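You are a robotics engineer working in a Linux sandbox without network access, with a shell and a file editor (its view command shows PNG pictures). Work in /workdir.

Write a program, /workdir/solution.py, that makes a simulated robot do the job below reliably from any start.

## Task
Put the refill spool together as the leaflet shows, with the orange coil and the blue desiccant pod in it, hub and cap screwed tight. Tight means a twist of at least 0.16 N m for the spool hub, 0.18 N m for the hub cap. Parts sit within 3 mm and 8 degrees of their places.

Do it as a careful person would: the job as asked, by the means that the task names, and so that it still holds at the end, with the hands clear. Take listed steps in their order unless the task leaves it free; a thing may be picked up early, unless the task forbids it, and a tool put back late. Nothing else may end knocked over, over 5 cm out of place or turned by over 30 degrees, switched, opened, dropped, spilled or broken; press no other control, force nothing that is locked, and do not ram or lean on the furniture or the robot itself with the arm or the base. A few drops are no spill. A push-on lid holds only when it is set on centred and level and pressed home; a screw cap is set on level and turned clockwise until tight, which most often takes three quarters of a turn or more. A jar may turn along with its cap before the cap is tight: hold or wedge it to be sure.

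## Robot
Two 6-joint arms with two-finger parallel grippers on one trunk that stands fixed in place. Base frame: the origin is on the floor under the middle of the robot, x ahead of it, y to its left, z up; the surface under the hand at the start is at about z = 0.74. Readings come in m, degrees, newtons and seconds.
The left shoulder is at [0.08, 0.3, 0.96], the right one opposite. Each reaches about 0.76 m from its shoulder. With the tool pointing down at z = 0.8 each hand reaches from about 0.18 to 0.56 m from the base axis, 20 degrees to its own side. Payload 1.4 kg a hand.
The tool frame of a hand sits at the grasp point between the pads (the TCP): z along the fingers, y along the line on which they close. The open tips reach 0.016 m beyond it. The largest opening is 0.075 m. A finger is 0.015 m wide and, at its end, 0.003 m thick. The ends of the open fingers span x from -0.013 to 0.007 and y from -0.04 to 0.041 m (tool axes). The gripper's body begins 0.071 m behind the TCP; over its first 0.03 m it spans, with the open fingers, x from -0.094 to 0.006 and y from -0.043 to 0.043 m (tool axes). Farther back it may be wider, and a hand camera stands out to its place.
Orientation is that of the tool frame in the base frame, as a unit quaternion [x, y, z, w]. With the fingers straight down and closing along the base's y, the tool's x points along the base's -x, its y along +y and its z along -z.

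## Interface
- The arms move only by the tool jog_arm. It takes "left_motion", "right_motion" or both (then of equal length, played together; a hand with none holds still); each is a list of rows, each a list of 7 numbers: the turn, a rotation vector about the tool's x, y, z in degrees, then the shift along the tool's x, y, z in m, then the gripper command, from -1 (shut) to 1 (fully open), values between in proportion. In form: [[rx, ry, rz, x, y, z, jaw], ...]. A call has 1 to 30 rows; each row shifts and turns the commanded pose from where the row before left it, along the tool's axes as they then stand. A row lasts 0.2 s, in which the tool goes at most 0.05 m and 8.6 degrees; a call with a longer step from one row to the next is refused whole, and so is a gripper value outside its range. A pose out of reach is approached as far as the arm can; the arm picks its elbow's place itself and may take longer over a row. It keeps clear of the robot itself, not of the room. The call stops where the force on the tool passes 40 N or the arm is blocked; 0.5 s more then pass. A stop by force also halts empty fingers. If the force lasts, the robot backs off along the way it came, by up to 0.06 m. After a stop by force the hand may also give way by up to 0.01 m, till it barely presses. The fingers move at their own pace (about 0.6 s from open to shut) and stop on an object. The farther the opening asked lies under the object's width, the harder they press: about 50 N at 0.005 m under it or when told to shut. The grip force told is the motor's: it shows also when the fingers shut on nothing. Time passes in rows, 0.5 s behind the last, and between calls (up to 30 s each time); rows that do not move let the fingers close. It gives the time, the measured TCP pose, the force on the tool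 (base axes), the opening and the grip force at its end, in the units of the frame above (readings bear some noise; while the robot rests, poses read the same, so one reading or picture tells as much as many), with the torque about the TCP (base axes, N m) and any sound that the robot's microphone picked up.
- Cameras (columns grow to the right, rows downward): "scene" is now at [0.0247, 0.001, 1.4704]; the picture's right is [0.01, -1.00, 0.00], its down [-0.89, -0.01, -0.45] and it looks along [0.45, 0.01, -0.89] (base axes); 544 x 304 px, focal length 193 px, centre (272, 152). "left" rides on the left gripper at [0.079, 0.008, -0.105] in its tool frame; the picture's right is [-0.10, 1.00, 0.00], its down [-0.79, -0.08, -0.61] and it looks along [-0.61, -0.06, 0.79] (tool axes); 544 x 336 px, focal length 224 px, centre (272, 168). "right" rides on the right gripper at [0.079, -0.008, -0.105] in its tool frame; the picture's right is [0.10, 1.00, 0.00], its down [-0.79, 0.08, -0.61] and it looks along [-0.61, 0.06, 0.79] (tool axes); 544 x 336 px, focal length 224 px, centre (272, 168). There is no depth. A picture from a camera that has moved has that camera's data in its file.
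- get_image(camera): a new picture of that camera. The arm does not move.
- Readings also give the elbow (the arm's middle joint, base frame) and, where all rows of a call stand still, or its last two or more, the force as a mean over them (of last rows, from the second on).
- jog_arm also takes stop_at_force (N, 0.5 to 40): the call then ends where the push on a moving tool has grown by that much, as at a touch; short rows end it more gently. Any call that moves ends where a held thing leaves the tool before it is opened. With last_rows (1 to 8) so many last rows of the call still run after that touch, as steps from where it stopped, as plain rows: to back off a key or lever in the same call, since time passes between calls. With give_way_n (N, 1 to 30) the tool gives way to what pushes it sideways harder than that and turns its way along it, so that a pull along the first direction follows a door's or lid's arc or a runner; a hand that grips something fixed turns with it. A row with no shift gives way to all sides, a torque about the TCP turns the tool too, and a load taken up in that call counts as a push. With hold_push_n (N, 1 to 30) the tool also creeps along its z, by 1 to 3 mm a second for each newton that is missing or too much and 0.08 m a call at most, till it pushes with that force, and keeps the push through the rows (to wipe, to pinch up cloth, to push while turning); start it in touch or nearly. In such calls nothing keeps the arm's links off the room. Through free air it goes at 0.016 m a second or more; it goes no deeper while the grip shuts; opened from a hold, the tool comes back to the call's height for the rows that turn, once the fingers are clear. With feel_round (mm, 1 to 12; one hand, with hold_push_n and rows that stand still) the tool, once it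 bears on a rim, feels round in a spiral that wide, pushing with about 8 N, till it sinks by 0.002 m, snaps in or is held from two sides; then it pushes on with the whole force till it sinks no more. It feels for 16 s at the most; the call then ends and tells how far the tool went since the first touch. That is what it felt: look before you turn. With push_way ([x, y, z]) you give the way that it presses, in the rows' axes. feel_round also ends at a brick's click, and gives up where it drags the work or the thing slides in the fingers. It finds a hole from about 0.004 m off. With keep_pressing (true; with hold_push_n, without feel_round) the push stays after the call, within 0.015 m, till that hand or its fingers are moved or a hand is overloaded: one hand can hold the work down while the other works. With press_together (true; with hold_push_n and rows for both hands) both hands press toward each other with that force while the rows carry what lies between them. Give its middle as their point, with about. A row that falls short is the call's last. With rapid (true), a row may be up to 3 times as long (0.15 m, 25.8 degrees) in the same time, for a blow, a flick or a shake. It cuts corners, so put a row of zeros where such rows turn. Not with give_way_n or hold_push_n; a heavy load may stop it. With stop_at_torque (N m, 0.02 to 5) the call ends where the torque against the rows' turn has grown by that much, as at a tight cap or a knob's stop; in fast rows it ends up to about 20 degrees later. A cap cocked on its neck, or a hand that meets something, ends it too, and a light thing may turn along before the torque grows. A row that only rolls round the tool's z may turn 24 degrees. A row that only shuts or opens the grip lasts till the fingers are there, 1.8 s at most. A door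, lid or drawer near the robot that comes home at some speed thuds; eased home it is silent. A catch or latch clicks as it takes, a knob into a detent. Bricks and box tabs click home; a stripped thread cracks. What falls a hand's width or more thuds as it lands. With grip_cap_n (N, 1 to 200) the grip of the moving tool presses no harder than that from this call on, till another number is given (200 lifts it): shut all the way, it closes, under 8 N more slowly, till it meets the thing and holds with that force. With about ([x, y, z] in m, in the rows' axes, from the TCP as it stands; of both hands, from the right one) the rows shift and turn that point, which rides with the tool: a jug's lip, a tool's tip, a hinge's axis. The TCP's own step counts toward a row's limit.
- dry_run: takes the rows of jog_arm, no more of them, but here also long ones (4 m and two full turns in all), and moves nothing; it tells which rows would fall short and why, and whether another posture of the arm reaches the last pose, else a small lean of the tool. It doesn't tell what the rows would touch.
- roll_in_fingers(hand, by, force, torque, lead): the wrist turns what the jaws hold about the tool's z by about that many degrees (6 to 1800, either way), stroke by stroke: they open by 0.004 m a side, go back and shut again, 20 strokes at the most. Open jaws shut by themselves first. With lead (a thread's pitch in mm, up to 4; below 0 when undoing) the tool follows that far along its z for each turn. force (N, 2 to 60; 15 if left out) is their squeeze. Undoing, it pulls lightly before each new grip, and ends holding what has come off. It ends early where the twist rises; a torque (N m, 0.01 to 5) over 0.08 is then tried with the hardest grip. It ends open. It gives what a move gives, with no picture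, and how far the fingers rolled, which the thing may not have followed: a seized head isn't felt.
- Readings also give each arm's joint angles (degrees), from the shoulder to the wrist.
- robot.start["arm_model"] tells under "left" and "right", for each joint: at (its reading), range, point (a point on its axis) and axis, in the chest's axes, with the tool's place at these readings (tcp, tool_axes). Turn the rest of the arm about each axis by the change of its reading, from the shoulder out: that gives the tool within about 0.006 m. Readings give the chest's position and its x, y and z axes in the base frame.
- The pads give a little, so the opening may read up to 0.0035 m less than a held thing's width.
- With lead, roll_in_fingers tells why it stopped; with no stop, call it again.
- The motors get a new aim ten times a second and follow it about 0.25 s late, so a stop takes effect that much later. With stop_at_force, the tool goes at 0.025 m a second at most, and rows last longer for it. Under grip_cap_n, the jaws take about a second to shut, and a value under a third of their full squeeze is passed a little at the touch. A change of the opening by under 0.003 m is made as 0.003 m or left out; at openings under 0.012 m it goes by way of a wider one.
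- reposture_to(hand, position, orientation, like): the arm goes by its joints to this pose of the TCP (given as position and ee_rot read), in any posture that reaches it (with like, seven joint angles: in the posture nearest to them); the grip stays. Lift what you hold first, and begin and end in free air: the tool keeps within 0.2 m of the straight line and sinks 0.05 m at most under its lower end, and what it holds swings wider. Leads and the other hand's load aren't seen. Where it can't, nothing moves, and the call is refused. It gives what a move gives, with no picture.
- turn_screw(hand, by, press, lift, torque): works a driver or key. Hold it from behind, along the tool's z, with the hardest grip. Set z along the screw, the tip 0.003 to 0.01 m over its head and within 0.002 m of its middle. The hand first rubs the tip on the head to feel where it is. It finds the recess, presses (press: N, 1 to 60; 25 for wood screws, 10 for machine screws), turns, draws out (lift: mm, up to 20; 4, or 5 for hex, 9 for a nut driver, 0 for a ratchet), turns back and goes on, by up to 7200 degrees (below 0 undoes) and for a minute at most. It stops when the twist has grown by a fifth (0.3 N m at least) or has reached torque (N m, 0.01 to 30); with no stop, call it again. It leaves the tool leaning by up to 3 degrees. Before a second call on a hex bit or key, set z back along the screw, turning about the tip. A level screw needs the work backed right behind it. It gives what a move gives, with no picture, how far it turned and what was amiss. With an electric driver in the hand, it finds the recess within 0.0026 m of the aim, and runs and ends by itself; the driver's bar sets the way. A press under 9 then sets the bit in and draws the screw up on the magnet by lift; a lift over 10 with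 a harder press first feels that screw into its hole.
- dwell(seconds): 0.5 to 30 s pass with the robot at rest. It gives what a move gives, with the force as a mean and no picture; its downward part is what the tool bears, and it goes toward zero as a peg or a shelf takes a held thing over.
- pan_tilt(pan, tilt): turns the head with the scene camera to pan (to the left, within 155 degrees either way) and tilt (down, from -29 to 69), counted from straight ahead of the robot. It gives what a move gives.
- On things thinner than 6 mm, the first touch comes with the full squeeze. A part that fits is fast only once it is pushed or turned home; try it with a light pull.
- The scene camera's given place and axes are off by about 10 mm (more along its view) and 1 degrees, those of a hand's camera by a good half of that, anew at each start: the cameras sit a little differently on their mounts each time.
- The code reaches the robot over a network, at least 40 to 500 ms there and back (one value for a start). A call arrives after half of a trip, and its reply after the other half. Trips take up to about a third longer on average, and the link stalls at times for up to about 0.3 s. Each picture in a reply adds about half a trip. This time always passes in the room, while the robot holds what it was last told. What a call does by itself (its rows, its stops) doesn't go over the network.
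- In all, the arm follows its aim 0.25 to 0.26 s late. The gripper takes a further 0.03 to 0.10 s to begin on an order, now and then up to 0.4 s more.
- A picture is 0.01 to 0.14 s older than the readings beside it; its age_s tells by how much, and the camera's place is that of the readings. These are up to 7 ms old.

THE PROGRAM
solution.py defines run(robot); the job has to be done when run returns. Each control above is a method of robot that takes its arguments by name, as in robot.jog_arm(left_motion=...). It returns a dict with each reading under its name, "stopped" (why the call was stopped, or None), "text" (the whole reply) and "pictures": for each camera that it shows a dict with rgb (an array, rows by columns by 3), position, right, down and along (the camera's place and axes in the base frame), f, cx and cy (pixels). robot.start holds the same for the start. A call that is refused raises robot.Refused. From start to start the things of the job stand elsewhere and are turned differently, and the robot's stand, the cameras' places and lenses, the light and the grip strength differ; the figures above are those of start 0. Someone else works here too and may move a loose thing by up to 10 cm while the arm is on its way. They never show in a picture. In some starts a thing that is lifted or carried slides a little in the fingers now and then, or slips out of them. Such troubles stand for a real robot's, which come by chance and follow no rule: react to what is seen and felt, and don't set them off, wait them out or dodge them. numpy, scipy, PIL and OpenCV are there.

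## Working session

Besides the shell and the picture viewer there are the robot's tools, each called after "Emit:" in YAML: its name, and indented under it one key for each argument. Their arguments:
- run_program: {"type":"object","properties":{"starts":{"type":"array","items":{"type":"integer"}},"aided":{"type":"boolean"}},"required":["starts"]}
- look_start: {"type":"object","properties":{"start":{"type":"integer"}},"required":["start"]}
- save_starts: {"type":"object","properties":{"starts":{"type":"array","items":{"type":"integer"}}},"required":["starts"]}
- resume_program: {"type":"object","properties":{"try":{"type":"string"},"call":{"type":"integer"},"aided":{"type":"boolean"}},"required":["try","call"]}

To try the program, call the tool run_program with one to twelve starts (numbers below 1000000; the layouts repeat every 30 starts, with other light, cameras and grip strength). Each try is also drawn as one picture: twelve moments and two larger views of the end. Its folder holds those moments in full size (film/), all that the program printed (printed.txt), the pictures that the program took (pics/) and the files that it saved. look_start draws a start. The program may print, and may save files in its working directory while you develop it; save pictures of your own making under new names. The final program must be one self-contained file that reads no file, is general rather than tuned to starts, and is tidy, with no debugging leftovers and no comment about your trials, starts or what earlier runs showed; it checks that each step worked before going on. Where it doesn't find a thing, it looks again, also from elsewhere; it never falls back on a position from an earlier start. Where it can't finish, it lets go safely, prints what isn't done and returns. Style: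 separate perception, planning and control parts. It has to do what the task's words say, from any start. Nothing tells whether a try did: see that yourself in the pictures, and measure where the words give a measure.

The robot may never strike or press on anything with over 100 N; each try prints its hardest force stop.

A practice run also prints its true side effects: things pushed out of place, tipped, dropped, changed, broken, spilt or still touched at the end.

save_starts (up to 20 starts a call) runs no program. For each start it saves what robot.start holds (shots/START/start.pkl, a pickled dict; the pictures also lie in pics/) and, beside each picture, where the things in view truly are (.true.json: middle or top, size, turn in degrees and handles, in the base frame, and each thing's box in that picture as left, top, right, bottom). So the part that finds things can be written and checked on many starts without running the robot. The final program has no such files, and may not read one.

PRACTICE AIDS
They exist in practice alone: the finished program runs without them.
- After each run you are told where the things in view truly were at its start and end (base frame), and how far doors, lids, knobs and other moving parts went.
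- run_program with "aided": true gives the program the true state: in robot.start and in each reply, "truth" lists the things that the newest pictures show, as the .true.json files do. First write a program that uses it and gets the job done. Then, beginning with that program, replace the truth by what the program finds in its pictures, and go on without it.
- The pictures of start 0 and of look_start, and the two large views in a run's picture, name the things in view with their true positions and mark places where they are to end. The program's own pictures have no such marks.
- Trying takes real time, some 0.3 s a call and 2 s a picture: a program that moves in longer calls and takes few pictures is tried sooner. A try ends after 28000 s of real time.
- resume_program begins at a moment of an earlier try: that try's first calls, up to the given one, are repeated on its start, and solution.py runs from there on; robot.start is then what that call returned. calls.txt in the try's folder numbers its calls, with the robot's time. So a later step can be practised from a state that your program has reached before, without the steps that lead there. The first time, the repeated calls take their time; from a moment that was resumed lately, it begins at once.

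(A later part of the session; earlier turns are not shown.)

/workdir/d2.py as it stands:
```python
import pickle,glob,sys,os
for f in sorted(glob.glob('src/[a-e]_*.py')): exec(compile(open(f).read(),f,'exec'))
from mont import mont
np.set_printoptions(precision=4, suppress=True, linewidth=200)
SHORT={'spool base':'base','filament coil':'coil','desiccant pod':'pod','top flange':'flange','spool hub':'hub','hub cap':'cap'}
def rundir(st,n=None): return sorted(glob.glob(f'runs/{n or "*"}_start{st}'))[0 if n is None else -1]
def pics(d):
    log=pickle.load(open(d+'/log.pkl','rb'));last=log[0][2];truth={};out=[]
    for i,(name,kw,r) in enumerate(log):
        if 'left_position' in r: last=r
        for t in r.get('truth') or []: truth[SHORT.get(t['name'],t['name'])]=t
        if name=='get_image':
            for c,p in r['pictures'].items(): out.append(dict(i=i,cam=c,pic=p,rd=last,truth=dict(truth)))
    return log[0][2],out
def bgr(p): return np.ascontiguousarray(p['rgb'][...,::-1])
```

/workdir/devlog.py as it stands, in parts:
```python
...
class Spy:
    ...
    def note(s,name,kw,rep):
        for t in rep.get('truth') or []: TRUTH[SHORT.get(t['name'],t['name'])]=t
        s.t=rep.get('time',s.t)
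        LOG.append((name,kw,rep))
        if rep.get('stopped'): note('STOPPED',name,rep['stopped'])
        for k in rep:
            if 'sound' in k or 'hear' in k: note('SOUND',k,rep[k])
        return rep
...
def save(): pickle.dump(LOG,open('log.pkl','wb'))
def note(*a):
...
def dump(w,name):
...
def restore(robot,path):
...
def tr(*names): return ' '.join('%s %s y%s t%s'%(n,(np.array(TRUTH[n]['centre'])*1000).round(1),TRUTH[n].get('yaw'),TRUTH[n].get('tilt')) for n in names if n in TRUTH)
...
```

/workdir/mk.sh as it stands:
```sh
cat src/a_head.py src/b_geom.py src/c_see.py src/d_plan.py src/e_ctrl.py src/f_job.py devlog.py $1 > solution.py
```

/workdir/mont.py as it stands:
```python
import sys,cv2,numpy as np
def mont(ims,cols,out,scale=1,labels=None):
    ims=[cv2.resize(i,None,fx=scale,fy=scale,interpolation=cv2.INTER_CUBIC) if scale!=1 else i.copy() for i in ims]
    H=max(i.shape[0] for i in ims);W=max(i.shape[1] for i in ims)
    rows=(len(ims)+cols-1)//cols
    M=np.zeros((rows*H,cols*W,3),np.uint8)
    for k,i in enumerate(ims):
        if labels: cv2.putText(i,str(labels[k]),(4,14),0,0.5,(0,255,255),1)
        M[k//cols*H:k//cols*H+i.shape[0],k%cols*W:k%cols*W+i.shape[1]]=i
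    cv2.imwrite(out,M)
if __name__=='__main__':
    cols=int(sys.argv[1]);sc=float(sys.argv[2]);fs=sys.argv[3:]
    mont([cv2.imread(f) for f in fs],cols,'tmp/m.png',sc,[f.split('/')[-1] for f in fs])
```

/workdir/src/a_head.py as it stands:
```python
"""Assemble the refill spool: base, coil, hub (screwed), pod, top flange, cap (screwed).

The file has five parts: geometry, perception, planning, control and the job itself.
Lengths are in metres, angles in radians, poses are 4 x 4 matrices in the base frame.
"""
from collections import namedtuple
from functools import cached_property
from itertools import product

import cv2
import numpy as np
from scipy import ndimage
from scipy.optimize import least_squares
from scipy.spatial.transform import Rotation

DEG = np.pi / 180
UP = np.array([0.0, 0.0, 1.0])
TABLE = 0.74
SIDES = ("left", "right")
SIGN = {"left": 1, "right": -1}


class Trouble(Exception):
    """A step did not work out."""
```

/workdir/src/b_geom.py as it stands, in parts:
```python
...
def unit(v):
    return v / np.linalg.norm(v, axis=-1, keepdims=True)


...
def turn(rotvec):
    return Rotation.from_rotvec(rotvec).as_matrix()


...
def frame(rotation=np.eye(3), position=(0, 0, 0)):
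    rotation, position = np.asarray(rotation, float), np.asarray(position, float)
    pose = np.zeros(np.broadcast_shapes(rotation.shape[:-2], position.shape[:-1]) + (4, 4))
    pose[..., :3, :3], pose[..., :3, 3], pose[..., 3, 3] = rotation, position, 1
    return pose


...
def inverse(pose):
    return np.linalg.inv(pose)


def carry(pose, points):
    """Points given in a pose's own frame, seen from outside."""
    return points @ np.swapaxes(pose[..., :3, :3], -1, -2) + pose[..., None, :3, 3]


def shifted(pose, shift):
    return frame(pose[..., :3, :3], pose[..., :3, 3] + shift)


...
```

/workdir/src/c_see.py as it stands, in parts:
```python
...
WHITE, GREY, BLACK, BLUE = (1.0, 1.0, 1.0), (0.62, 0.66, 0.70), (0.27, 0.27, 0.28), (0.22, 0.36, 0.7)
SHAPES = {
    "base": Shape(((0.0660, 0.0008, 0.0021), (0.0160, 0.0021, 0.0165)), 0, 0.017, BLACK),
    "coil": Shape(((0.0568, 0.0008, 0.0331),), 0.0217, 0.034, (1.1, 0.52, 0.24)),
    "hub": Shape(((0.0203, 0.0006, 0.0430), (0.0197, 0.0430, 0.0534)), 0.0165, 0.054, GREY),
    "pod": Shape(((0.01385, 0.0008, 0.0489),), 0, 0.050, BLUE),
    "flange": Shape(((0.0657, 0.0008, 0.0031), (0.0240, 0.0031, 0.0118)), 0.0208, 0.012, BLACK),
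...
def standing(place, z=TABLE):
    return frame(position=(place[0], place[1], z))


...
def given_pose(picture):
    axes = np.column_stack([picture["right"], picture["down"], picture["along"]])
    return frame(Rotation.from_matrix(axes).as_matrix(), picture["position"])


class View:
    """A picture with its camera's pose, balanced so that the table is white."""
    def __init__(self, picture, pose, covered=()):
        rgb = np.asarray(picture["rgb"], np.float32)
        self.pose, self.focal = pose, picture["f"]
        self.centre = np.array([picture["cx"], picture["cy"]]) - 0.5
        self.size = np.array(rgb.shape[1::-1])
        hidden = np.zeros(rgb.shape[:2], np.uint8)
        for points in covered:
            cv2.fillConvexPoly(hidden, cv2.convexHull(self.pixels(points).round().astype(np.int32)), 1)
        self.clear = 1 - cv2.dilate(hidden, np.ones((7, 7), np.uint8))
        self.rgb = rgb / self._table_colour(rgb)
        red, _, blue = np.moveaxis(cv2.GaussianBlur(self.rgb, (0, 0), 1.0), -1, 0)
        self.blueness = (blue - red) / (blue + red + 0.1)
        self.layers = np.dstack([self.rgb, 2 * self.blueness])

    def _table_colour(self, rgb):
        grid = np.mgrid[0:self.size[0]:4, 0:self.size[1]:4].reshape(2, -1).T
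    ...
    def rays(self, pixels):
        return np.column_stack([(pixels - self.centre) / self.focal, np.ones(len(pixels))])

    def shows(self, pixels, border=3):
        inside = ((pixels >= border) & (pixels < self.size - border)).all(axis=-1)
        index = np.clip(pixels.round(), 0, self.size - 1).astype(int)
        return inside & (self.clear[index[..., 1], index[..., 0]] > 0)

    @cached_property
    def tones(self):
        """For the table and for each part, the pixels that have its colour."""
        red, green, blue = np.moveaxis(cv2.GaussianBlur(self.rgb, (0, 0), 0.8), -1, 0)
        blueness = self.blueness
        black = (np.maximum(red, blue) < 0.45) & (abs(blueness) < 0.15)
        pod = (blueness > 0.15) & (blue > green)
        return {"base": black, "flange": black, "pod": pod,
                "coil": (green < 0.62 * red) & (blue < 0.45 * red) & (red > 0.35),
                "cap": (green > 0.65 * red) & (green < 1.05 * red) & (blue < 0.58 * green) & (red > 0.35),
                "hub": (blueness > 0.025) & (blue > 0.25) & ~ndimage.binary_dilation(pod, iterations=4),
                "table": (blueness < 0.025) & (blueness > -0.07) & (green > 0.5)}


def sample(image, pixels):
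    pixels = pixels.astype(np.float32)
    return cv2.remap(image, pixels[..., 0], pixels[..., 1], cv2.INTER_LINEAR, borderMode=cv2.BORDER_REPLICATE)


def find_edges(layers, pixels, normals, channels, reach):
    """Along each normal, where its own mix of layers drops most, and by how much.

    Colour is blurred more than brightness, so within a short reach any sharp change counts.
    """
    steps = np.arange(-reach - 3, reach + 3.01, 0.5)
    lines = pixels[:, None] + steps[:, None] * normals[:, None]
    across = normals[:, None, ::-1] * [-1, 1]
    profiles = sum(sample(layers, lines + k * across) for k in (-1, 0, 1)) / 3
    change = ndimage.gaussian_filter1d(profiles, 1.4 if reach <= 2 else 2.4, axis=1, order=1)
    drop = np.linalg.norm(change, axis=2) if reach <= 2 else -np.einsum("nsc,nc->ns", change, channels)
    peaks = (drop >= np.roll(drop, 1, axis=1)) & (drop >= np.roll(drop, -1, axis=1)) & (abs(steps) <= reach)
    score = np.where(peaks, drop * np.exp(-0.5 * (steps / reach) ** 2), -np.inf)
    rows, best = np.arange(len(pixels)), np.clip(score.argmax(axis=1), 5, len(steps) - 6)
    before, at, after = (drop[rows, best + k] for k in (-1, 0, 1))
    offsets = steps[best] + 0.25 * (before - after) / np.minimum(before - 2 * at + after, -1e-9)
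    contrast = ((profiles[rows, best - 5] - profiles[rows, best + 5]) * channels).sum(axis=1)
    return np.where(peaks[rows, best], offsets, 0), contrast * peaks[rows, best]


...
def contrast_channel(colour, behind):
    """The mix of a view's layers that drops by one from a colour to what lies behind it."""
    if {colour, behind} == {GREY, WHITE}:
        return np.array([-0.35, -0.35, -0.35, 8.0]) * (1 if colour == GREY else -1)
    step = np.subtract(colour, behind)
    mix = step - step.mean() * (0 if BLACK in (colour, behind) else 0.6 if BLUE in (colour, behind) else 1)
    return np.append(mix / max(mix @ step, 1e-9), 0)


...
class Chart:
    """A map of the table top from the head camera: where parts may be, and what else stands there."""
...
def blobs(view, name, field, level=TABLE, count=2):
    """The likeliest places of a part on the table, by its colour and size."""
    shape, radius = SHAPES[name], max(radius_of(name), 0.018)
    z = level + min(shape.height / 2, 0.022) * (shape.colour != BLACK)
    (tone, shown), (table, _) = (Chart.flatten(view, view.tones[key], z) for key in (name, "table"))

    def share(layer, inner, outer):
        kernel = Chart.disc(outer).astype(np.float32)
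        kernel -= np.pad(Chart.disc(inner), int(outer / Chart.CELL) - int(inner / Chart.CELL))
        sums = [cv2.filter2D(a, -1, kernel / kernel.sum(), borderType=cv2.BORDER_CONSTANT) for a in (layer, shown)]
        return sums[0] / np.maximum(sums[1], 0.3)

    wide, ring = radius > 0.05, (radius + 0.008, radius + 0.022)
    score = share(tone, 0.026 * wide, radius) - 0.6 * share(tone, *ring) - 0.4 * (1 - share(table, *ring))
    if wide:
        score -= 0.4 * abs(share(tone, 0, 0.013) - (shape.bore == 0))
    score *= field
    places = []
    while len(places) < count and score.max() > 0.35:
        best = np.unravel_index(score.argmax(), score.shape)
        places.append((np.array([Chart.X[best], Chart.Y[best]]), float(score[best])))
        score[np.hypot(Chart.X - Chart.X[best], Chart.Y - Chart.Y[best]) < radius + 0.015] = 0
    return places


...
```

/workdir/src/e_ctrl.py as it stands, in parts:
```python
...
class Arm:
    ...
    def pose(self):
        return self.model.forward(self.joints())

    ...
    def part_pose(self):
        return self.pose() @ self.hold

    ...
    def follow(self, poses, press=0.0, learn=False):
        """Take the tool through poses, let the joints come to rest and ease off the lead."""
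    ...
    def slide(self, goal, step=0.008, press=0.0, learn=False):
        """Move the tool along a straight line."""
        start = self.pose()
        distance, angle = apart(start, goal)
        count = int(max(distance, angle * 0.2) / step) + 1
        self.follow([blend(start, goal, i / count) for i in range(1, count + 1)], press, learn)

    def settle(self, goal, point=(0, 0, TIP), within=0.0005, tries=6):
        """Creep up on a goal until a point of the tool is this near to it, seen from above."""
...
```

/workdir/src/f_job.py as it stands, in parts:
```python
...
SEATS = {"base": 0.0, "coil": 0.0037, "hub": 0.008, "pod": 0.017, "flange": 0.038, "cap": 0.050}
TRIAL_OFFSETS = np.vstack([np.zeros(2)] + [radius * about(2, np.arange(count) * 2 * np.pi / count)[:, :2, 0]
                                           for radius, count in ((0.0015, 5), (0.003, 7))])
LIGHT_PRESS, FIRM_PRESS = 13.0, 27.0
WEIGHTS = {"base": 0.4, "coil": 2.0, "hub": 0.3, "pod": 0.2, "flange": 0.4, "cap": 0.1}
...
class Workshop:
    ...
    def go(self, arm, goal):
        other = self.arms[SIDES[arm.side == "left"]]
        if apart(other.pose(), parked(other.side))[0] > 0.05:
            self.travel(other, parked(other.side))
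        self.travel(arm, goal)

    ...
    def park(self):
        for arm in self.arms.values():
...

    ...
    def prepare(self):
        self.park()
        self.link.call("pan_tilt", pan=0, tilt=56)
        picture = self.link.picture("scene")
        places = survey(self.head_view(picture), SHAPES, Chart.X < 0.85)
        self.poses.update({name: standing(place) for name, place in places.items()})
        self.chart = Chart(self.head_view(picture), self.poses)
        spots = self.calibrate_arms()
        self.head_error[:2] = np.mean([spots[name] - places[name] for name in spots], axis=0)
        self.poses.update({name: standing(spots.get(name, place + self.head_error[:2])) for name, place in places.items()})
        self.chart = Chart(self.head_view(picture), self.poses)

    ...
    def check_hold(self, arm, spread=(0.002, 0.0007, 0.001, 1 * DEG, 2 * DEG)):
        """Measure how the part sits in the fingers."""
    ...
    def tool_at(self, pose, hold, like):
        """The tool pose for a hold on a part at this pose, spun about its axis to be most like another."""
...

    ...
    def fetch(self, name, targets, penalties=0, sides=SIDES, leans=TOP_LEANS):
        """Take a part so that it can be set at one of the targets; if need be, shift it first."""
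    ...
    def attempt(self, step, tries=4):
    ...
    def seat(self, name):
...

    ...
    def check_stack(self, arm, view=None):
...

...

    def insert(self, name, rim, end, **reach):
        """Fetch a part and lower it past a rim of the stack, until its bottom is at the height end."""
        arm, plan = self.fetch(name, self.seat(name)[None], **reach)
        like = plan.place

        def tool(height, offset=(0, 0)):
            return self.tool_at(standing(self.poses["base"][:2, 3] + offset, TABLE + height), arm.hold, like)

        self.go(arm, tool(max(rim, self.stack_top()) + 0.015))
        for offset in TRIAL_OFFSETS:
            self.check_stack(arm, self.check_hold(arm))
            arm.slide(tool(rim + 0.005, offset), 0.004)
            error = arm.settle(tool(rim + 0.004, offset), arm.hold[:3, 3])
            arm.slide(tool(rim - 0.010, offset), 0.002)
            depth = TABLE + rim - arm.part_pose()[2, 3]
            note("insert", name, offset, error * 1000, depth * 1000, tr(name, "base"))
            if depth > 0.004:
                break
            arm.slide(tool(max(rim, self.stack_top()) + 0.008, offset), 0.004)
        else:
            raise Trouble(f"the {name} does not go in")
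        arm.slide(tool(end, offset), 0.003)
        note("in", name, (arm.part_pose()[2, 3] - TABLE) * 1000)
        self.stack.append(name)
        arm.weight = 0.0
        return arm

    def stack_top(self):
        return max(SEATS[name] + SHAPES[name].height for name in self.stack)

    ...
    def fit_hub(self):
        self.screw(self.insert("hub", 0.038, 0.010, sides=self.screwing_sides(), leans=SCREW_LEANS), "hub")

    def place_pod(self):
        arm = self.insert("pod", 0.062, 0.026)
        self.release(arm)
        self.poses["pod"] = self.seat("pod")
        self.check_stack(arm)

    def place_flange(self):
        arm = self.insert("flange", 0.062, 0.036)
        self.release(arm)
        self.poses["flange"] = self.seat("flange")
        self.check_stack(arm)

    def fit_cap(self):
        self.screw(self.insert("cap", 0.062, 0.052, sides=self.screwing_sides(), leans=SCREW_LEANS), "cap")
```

View /workdir/tmp/mpod.png

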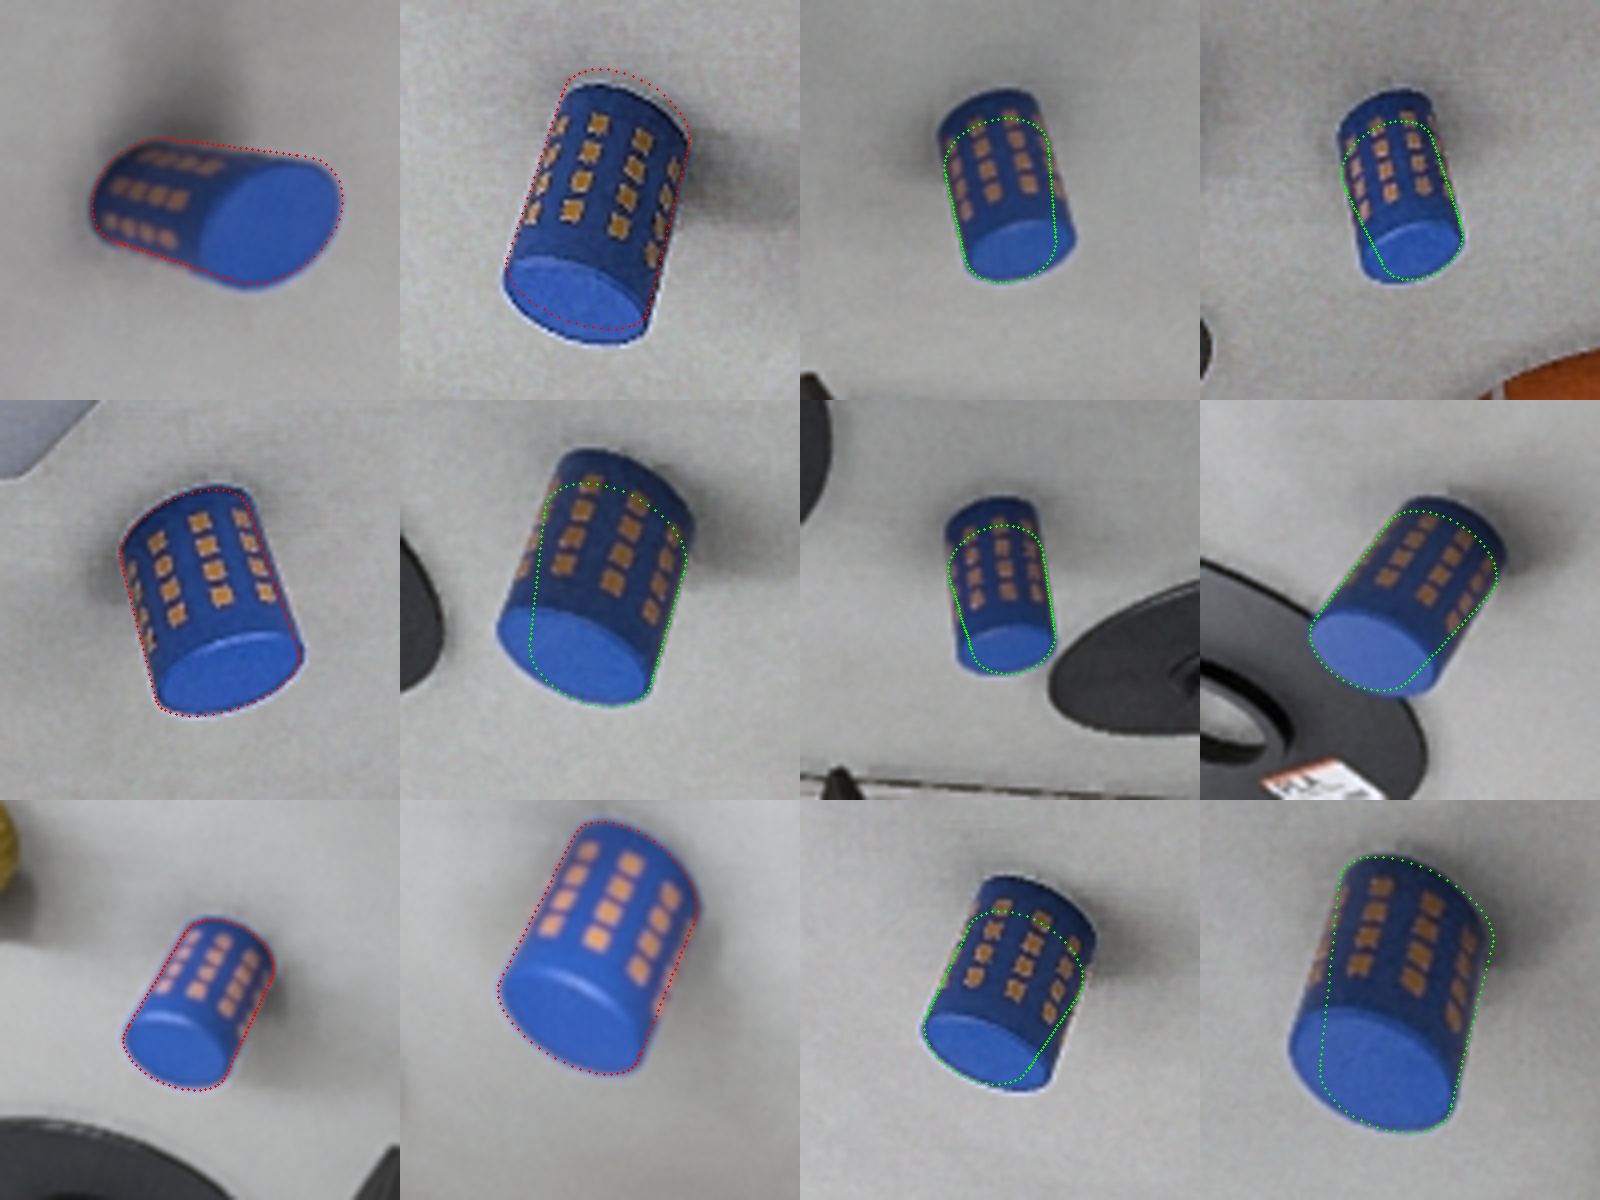

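```bash
cd /workdir && python3 - <<'E'
s=open('src/c_see.py').read()
s=s.replace('''        pod = (blueness > 0.15) & (blue > green)
''','''        pod = ndimage.binary_closing((blueness > 0.15) & (blue > green), iterations=4)
''')
s=s.replace('''        places.append((np.array([Chart.X[best], Chart.Y[best]]), float(score[best])))
        score[np.hypot(Chart.X - Chart.X[best], Chart.Y - Chart.Y[best]) < radius + 0.015] = 0
''','''        place, distance = np.array([Chart.X[best], Chart.Y[best]]), np.hypot(Chart.X - Chart.X[best], Chart.Y - Chart.Y[best])
        if name == "pod":
            patch = ndimage.binary_propagation((tone > 0.5) & (distance < 0.01), mask=(tone > 0.5) & (distance < 0.07))
            place = np.array([Chart.X[patch].mean(), Chart.Y[patch].mean()]) if patch.any() else place
        places.append((place, float(score[best])))
        score[distance < radius + 0.015] = 0
''')
open('src/c_see.py','w').write(s)
E
python3 t6.py pod; cat t1.py
```

```text
pod 33 0
[[  0.11  -3.59  -3.36 -13.33   0.61  61.  ]
 [  0.16  -2.51  -2.67  -0.45   0.8   79.8 ]
 [  0.38  -0.89  -0.21   2.14   0.95  96.  ]
 [  0.73   1.77   1.7    3.4    1.   100.  ]
 [ 90.13   3.04  33.22   4.56   1.   102.  ]]
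from d2 import *
import time
ims=[];t0=time.time();E=[]
for st in range(30,60):
    s,P=pics(rundir(st));p=P[0];v=View(p['pic'],given_pose(p['pic']))
    pl=survey(v,SHAPES,Chart.X<.85);line=''
    e={n:pl[n]-p['truth'][n]['centre'][:2] for n in pl};m=np.median(list(e.values()),0);E.append(m)
    for n in SHAPES:
        if n not in pl: line+=f' {n}:NONE'
        elif np.linalg.norm(e[n]-m)>.02: line+=f' {n}:{((e[n]-m)*1000).round()}'
    ch=Chart(v,{n:standing(x) for n,x in pl.items()})
    if line: print(st,line)
    im=np.dstack([ch.field*120,np.clip(ch.room*2500,0,255),(ch.clearance<0)*255]).astype(np.uint8)
    for n,x in pl.items(): cv2.circle(im,(int((x[1]+.68)/.004),int((x[0]-.1)/.004)),int(radius_of(n)/.004),(0,0,0),1)
    ims.append(im[::-1,::-1].copy())
print(time.time()-t0,np.mean(E,0),np.std(E,0))
mont(ims,6,'tmp/m.png',.7,list(range(30,60)))
```

View /workdir/tmp/mpod.png

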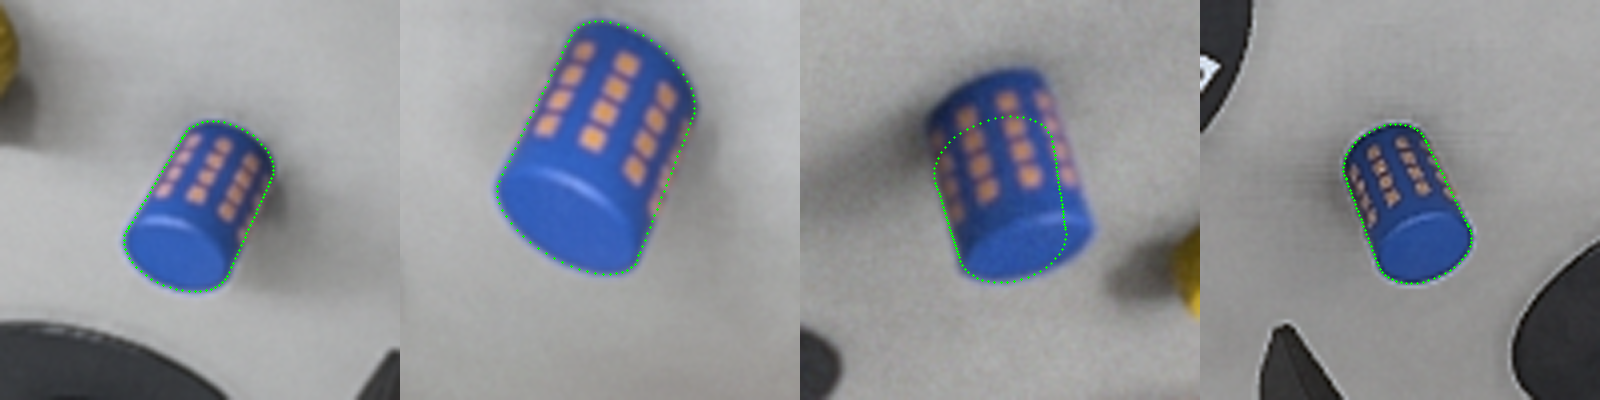

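```bash
cd /workdir && python3 t1.py
```

```text
40  hub:[191. 534.]
58  hub:[ 1. 22.]
6.882831335067749 [0.007 0.005] [0.0112 0.0095]
```

```bash
cd /workdir && python3 - <<'E'
s=open('src/c_see.py').read()
s=s.replace('''        self.layers = np.dstack([self.rgb, 2 * self.blueness])
''','''        self.layers = np.dstack([self.rgb, 2 * self.blueness])
        self.pod = ndimage.binary_closing((self.blueness > 0.15) & (self.rgb[..., 2] > self.rgb[..., 1]), iterations=4)
''') if 0 else s
s=s.replace('''        self.layers = np.dstack([self.rgb, 2 * self.blueness])
''','')
s=s.replace('''    @cached_property
    def tones(self):''','''    @cached_property
    def layers(self):
        """What edges are sought in: the colours, their blueness and the pod without its windows."""
        return np.dstack([self.rgb, 2 * self.blueness, self.tones["pod"].astype(np.float32)])

    @cached_property
    def tones(self):''')
s=s.replace('''    pixels = pixels.astype(np.float32)
    return cv2.remap(image, pixels[..., 0], pixels[..., 1], cv2.INTER_LINEAR, borderMode=cv2.BORDER_REPLICATE)
''','''    if image.ndim == 3:
        return np.dstack([sample(layer, pixels) for layer in cv2.split(image)])
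    pixels = pixels.astype(np.float32)
    return cv2.remap(image, pixels[..., 0], pixels[..., 1], cv2.INTER_LINEAR, borderMode=cv2.BORDER_REPLICATE)
''') if 0 else s
s=s.replace("drop = np.linalg.norm(change, axis=2) if reach","drop = np.linalg.norm(change[..., :4], axis=2) if reach")
s=s.replace('''        return np.array([-0.35, -0.35, -0.35, 8.0]) * (1 if colour == GREY else -1)
    step = np.subtract(colour, behind)
    mix = step - step.mean() * (0 if BLACK in (colour, behind) else 0.6 if BLUE in (colour, behind) else 1)
    return np.append(mix / max(mix @ step, 1e-9), 0)
''','''        return np.array([-0.35, -0.35, -0.35, 8.0, 0]) * (1 if colour == GREY else -1)
    step = np.subtract(colour, behind)
    mix = step if {BLACK, BLUE} & {colour, behind} else step - step.mean()
    share = (colour == BLUE) - (behind == BLUE)
    return np.append(mix / max(mix @ step, 1e-9) * (1 - 0.6 * abs(share)), (0, 0.6 * share))
''')
open('src/c_see.py','w').write(s)
E
python3 t6.py pod; cat > t7.py <<'E'
from d2 import *
s,P=pics(rundir(int(sys.argv[1])));p=P[0];v=View(p['pic'],given_pose(p['pic']))
for n in SHAPES: print(n,blobs(v,n,Chart.X<.85),p['truth'][n]['centre'])
im=np.clip(v.rgb[...,::-1]*170,0,255).astype(np.uint8);m=im.copy();m[v.tones['hub']]=(0,255,0);m[v.tones['pod']]=(255,0,255)
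mont([im,m],1,'tmp/m.png',2)
E
python3 t7.py 40
```

```text
pod 33 0
[[  0.09  -3.02  -3.06  -1.25   0.65  66.  ]
 [  0.14  -2.37  -2.17  -0.04   0.71  71.2 ]
 [  0.31  -0.96  -0.46   1.87   0.85  85.  ]
 [  0.55   1.15   1.46   3.02   0.95  96.6 ]
 [  0.86   2.16   4.57   4.4    1.   101.  ]]
base [(array([0.448, 0.008]), 0.9254993796348572), (array([ 0.5  , -0.232]), 0.4664732813835144)] [0.435, -0.011, 0.748]
coil [(array([0.536, 0.32 ]), 0.5518501996994019)] [0.513, 0.293, 0.757]
hub [(array([0.696, 0.676]), 0.8495410084724426), (array([0.508, 0.144]), 0.8064175844192505)] [0.487, 0.122, 0.76]
pod [(array([ 0.657 , -0.0935]), 0.7282158732414246)] [0.628, -0.111, 0.765]
flange [(array([ 0.508, -0.236]), 0.8155013918876648), (array([0.448, 0.008]), 0.5324698686599731)] [0.495, -0.257, 0.746]
cap [(array([ 0.364, -0.188]), 0.9433068633079529), (array([ 0.796, -0.268]), 0.40980634093284607)] [0.351, -0.208, 0.75]
```

View /workdir/tmp/m.png

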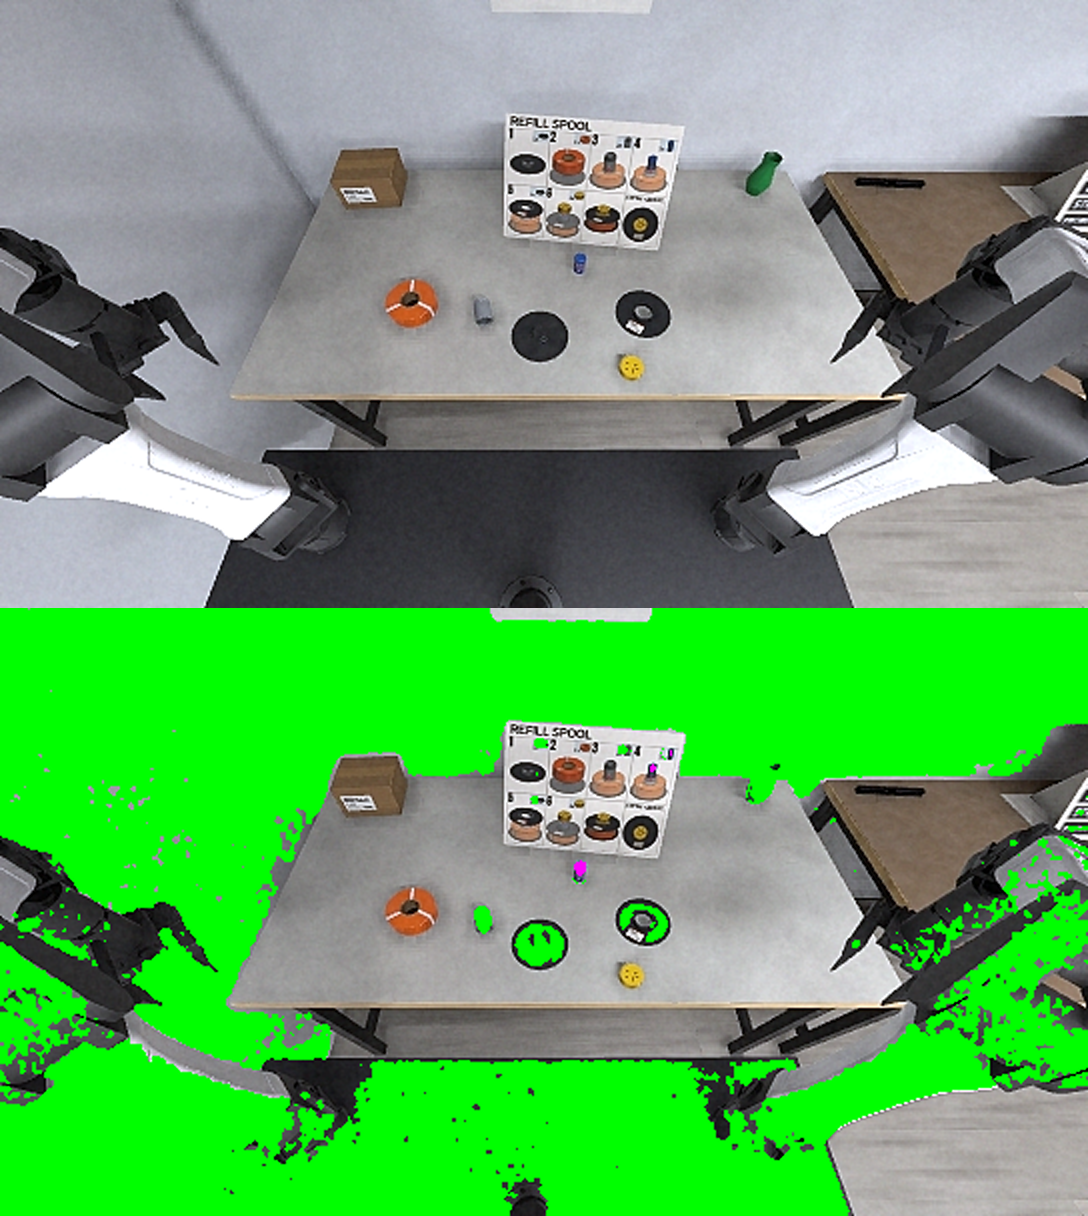

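```bash
cd /workdir && python3 - <<'E'
s=open('src/c_see.py').read()
s=s.replace('''    share = (colour == BLUE) - (behind == BLUE)
    return np.append(mix / max(mix @ step, 1e-9) * (1 - 0.6 * abs(share)), (0, 0.6 * share))
''','''    return np.append(mix / max(mix @ step, 1e-9), (0, 0.5 * ((colour == BLUE) - (behind == BLUE))))
''')
open('src/c_see.py','w').write(s)
s=open('src/f_job.py').read()
s=s.replace("SHAPES, Chart.X < 0.85)","SHAPES, (Chart.X < 0.85) & (abs(Chart.Y) < 0.58))")
open('src/f_job.py','w').write(s)
E
sed -i 's/Chart.X<.85/(Chart.X<.85)\&(abs(Chart.Y)<.58)/' t1.py; python3 t6.py pod & python3 t1.py; wait; cat runs/022_start1/printed.txt | tail -30 | cut -c1-400
```

```text
58  hub:[ 1. 22.]
8.685348987579346 [0.007 0.005] [0.0112 0.0095]
pod 33 0
[[  0.09  -3.46  -3.48  -1.14   0.71  72.  ]
 [  0.14  -2.5   -2.76   0.01   0.81  81.  ]
 [  0.36  -0.89  -0.29   2.13   0.97  97.  ]
 [  0.71   1.41   1.63   3.5    1.   100.  ]
 [  0.94   2.14   4.99   4.62   1.   102.  ]]
```

```bash
cd /workdir && python3 - <<'E'
s=open('src/f_job.py').read()
a=s.index('TRIAL_OFFSETS =');b=s.index('LIGHT_PRESS, FIRM')
s=s[:a]+'''
# How a part gets past the rim of the stack: that rim's height, the radius of the part's own edge,
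# whether this edge goes into the rim (1) or round it (-1), and the height at which the part comes to rest.
Fit = namedtuple("Fit", "rim radius sense rest")
FITS = {"hub": Fit(0.038, 0.0203, 1, 0.012), "pod": Fit(0.062, 0.014, 1, 0.026),
        "flange": Fit(0.062, 0.0208, -1, 0.038), "cap": Fit(0.062, 0.0205, -1, 0.054)}
HOOK_TILT = 15 * DEG
'''+s[b:]
a=s.index('    def insert(');b=s.index('    def stack_top')
s=s[:a]+'''    def hook(self, arm, pose, side):
        """Dip the low edge of the tilted part past a rim, draw it against the rim and set the part upright."""
        fit = FITS[arm.held]
        across = side * unit((pose @ inverse(arm.hold))[:3, 1] * [1, 1, 0])
        edge, dip = pose[:3, 3] + fit.radius * across, 0.6 * fit.radius * np.sin(HOOK_TILT)

        def tool(tilt, drawn, depth):
            place = edge + fit.sense * drawn * across - depth * UP
            return frame(turn(np.cross(UP, across) * tilt * HOOK_TILT), place) @ shifted(pose, -edge) @ inverse(arm.hold)

        point = carry(inverse(tool(0, 0, 0)), edge[None])[0]
        arm.slide(tool(1, -0.006, -0.006), 0.004)
        e1 = arm.settle(tool(1, -0.006, -0.002), point, 0.001)
        arm.slide(tool(1, -0.006, dip), 0.002)
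        e2 = arm.settle(tool(1, -0.006, dip), point, 0.0015, 2)
        arm.slide(tool(1, 0.005, dip), 0.0015)
        arm.follow([tool(1 - share, 0.005 - 0.002 * share, dip + 0.005 * share) for share in np.linspace(0, 1, 20)])
        arm.slide(tool(0, 0, 0.012), 0.002)
        note("hook", arm.held, side, e1 * 1000, e2 * 1000, "depth", (pose - arm.part_pose())[:3, 3] * 1000)
        return pose[2, 3] - arm.part_pose()[2, 3] > 0.0045

    def insert(self, name, **reach):
        """Fetch a part and lower it into the stack or onto it; the hand keeps hold of it."""
        arm, plan = self.fetch(name, self.seat(name)[None], **reach)
        fit = FITS[name]

        def tool(height):
            return self.tool_at(standing(self.poses["base"][:2, 3], TABLE + height), arm.hold, plan.place)

        for side in (1, -1, 1, -1):
            hover = tool(max(fit.rim, self.stack_top()) + 0.018)
            if name == "flange":
                self.go(arm, shifted(hover, (0, 0.13 * SIGN[arm.side], 0.01)))
                self.check_stack(arm)
            self.go(arm, hover)
            self.check_stack(arm, self.check_hold(arm))
            if self.hook(arm, tool(fit.rim) @ arm.hold, side):
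                break
            arm.slide(hover, 0.004)
        else:
            raise Trouble(f"the {name} does not go in")
        arm.slide(tool(fit.rest - 0.003), 0.003)
        note("in", name, (arm.part_pose()[2, 3] - TABLE) * 1000)
        self.stack.append(name)
        arm.weight = 0.0
        return arm

'''+s[b:]
s=s.replace('self.insert("hub", 0.038, 0.010,','self.insert("hub",').replace('self.insert("pod", 0.062, 0.026)','self.insert("pod")').replace('self.insert("flange", 0.062, 0.036)','self.insert("flange")').replace('self.insert("cap", 0.062, 0.052,','self.insert("cap",')
open('src/f_job.py','w').write(s)
E
cat > exp11.py <<'E'
def run(robot):
    w=restore(robot,'/workdir/runs/022_start1/fit_hub.pkl')
    try:
        for step in (w.place_pod,w.place_flange,w.fit_cap):
            w.attempt(step,1);dump(w,step.__name__);note(tr(*SHAPES))
        w.park()
    except Exception: note(traceback.format_exc())
    finally: save()
E
sh mk.sh exp11.py
```

```text
(no output)
```

Emit:
resume_program:
  try: "022_start1"
  call: 324
  aided: true

```text
start 1: the program ran to its end; ended at 755 s after 41 calls; force stops 0; side effects: none; picture: runs/027_start1/film.png
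truly, at the start (base frame, m): spool base middle [0.336, 0.128, 0.748], turned 176.0 degrees; filament coil middle [0.497, 0.165, 0.757], turned -78.0 degrees; desiccant pod middle [0.41, -0.136, 0.765], turned -91.0 degrees; top flange middle [0.436, -0.269, 0.746], turned -23.0 degrees; spool hub middle [0.335, 0.283, 0.76], turned -92.0 degrees; hub cap middle [0.311, -0.12, 0.75], turned 58.0 degrees
truly, at the end (base frame, m): spool base middle [0.331, 0.129, 0.748], turned 173.0 degrees; filament coil middle [0.332, 0.129, 0.761], turned -92.0 degrees; desiccant pod middle [0.331, 0.131, 0.782], turned -59.0 degrees; top flange middle [0.35, 0.023, 0.767], turned 23.0 degrees; spool hub middle [0.331, 0.129, 0.775], turned 35.0 degrees; hub cap middle [0.311, -0.12, 0.75], turned 58.0 degrees; spool leaflet middle [0.688, -0.061, 0.873], turned -93.0 degrees
```

```bash
cd /workdir && cat runs/027_start1/out.txt | cut -c1-260
```

```text
0 659s plan pod right True 0.2511 [ 26.  27.  26. -75.  -0.   4.] [ 59.  48. -16. -55.  -1.   1.]
3 670s sight pod s0.77 n78 [-6.6  2.1  1.6  0.   0. ] at [ 397.8 -135.   766.6] err [-12.   1.   2.] tilt 0
5 673s sight pod s0.74 n75 [-0.5 -0.4  0.5  0.  -0.1] at [ 397.3 -135.5  767.1] err [-13.   1.   2.] tilt 0
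8 681s grip pod [-0.69  0.09  0.41] 0.0279 13.6
10 683s hold pod s0.86 n63 [-0.9 -0.2  0.5 -0.1 -2.6] at [ 396.  -136.   796.8] err [-14.  -1.   3.] tilt 0
12 688s hold pod s0.58 n43 [-1.1 -0.1  0.7  0.1 -0.1] at [321.  125.6 841.6] err [-14.  -2.   4.] tilt 3
12 688s sight base s0.98 n50 [-1.8  2.1  0.1  0.   0. ] at [319.  130.3 749.4] err [-12.   2.   1.] tilt 0
12 688s sight coil s0.90 n123 [-1.3  1.3  0.2  0.1  0.2] at [319.1 129.3 761.7] err [-13.   1.   1.] tilt 0
12 688s sight hub s0.70 n31 [-1.3  0.3  0.6  0.   0.2] at [318.  128.8 775.9] err [-13.   1.   1.] tilt 0
25 720s hook pod 1 [-1.97  1.44  0.88] [-2.31 -1.19 -2.54] depth [-0.53  1.58  7.58]
26 724s in pod 26.8313
30 729s sight base s0.98 n51 [ 1.4 -0.2 -0.1  0.   0. ] at [320.4 130.1 749.3] err [-11.   1.   1.] tilt 0
30 729s sight coil s0.95 n139 [ 1.4 -0.1 -0.  -0.1  0.2] at [320.5 129.2 761.7] err [-11.   0.   1.] tilt 0
30 729s sight hub s0.71 n41 [1.5 0.1 0.  0.  0. ] at [319.5 128.9 776. ] err [-12.  -0.   1.] tilt 0
30 729s sight pod s0.67 n30 [ 2.5 -1.1  2.  -0.  -0. ] at [321.5 129.2 784. ] err [-10.   0.   2.] tilt 0
30 729s DUMP place_pod
30 729s base [331. 129. 748.] y173.0 t0 coil [332. 129. 761.] y-92.0 t0 hub [331. 129. 775.] y35.0 t0 pod [332. 129. 782.] y-58.0 t0 flange [ 436. -269.  746.] y-23.0 t0 cap [ 311. -120.  750.] y58.0 t0
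30 729s plan flange right True 0.1903 [  6.  32.  26. -76.  -1.   5.] [ 60.  55. -26. -47.  -1.   1.]
32 735s sight flange s0.94 n179 [ 0.7 -0.   0.7  0.1  0.2] at [ 424.9 -269.2  746.7] err [-11.  -0.   1.] tilt 0
34 739s sight flange s0.82 n138 [-0.5  0.5  0.2  0.  -0. ] at [ 424.4 -268.7  746.9] err [-12.   0.   1.] tilt 0
36 744s grip flange [-0.49  0.35  0.44] 0.0512 30.5
38 746s hold flange s0.60 n93 [ 0.2 -0.8 -0.4  0.1 -0.2] at [ 424.  -269.3  775.7] err [-11.  -0.   1.] tilt 0
40 750s sight base s0.93 n25 [-2.5 -0.2 -1.2 -0.  -0. ] at [317.9 129.9 748.1] err [-13.   1.   0.] tilt 0
40 750s sight coil s0.91 n42 [-1.7 -0.3 -0.7  0.   0.1] at [318.8 128.9 761. ] err [-13.  -0.  -0.] tilt 0
40 750s sight hub none
40 750s sight pod none
41 755s STOPPED jog_arm stopped in row 10 (right hand): the held thing left the tool; the commanded pose is now the measured one
41 755s TROUBLE the right arm was stopped: stopped in row 10 (right hand): the held thing left the tool; the commanded pose is now the measured one
41 755s Traceback (most recent call last):
  File "solution.py", line 1654, in run
    w.attempt(step,1);dump(w,step.__name__);note(tr(*SHAPES))
    ~~~~~~~~~^^^^^^^^
  File "solution.py", line 1425, in attempt
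    return step()
  File "solution.py", line 1580, in place_flange
    arm = self.insert("flange")
  File "solution.py", line 1498, in insert
    self.go(arm, hover)
    ~~~~~~~^^^^^^^^^^^^
  File "solution.py", line 1188, in go
    self.travel(arm, goal)
    ~~~~~~~~~~~^^^^^^^^^^^
  File "solution.py", line 1193, in travel
    arm.follow(way[:-1] + [blend(way[-2], goal, 0.6), goal])
    ~~~~~~~~~~^^^^^^^^^^^^^^^^^^^^^^^^^^^^^^^^^^^^^^^^^^^^^^
  File "solution.py", line 1086, in follow
    self.play(first + aims + aims[-1:] * 2 + [self.bearing(path[-1], press)])
    ~~~~~~~~~^^^^^^^^^^^^^^^^^^^^^^^^^^^^^^^^^^^^^^^^^^^^^^^^^^^^^^^^^^^^^^^^
  File "solution.py", line 1068, in play
    raise Trouble(f"the {self.side} arm was stopped: {reply['stopped']}")
<run_path>.Trouble: the right arm was stopped: stopped in row 10 (right hand): the held thing left the tool; the commanded pose is now the measured one
```

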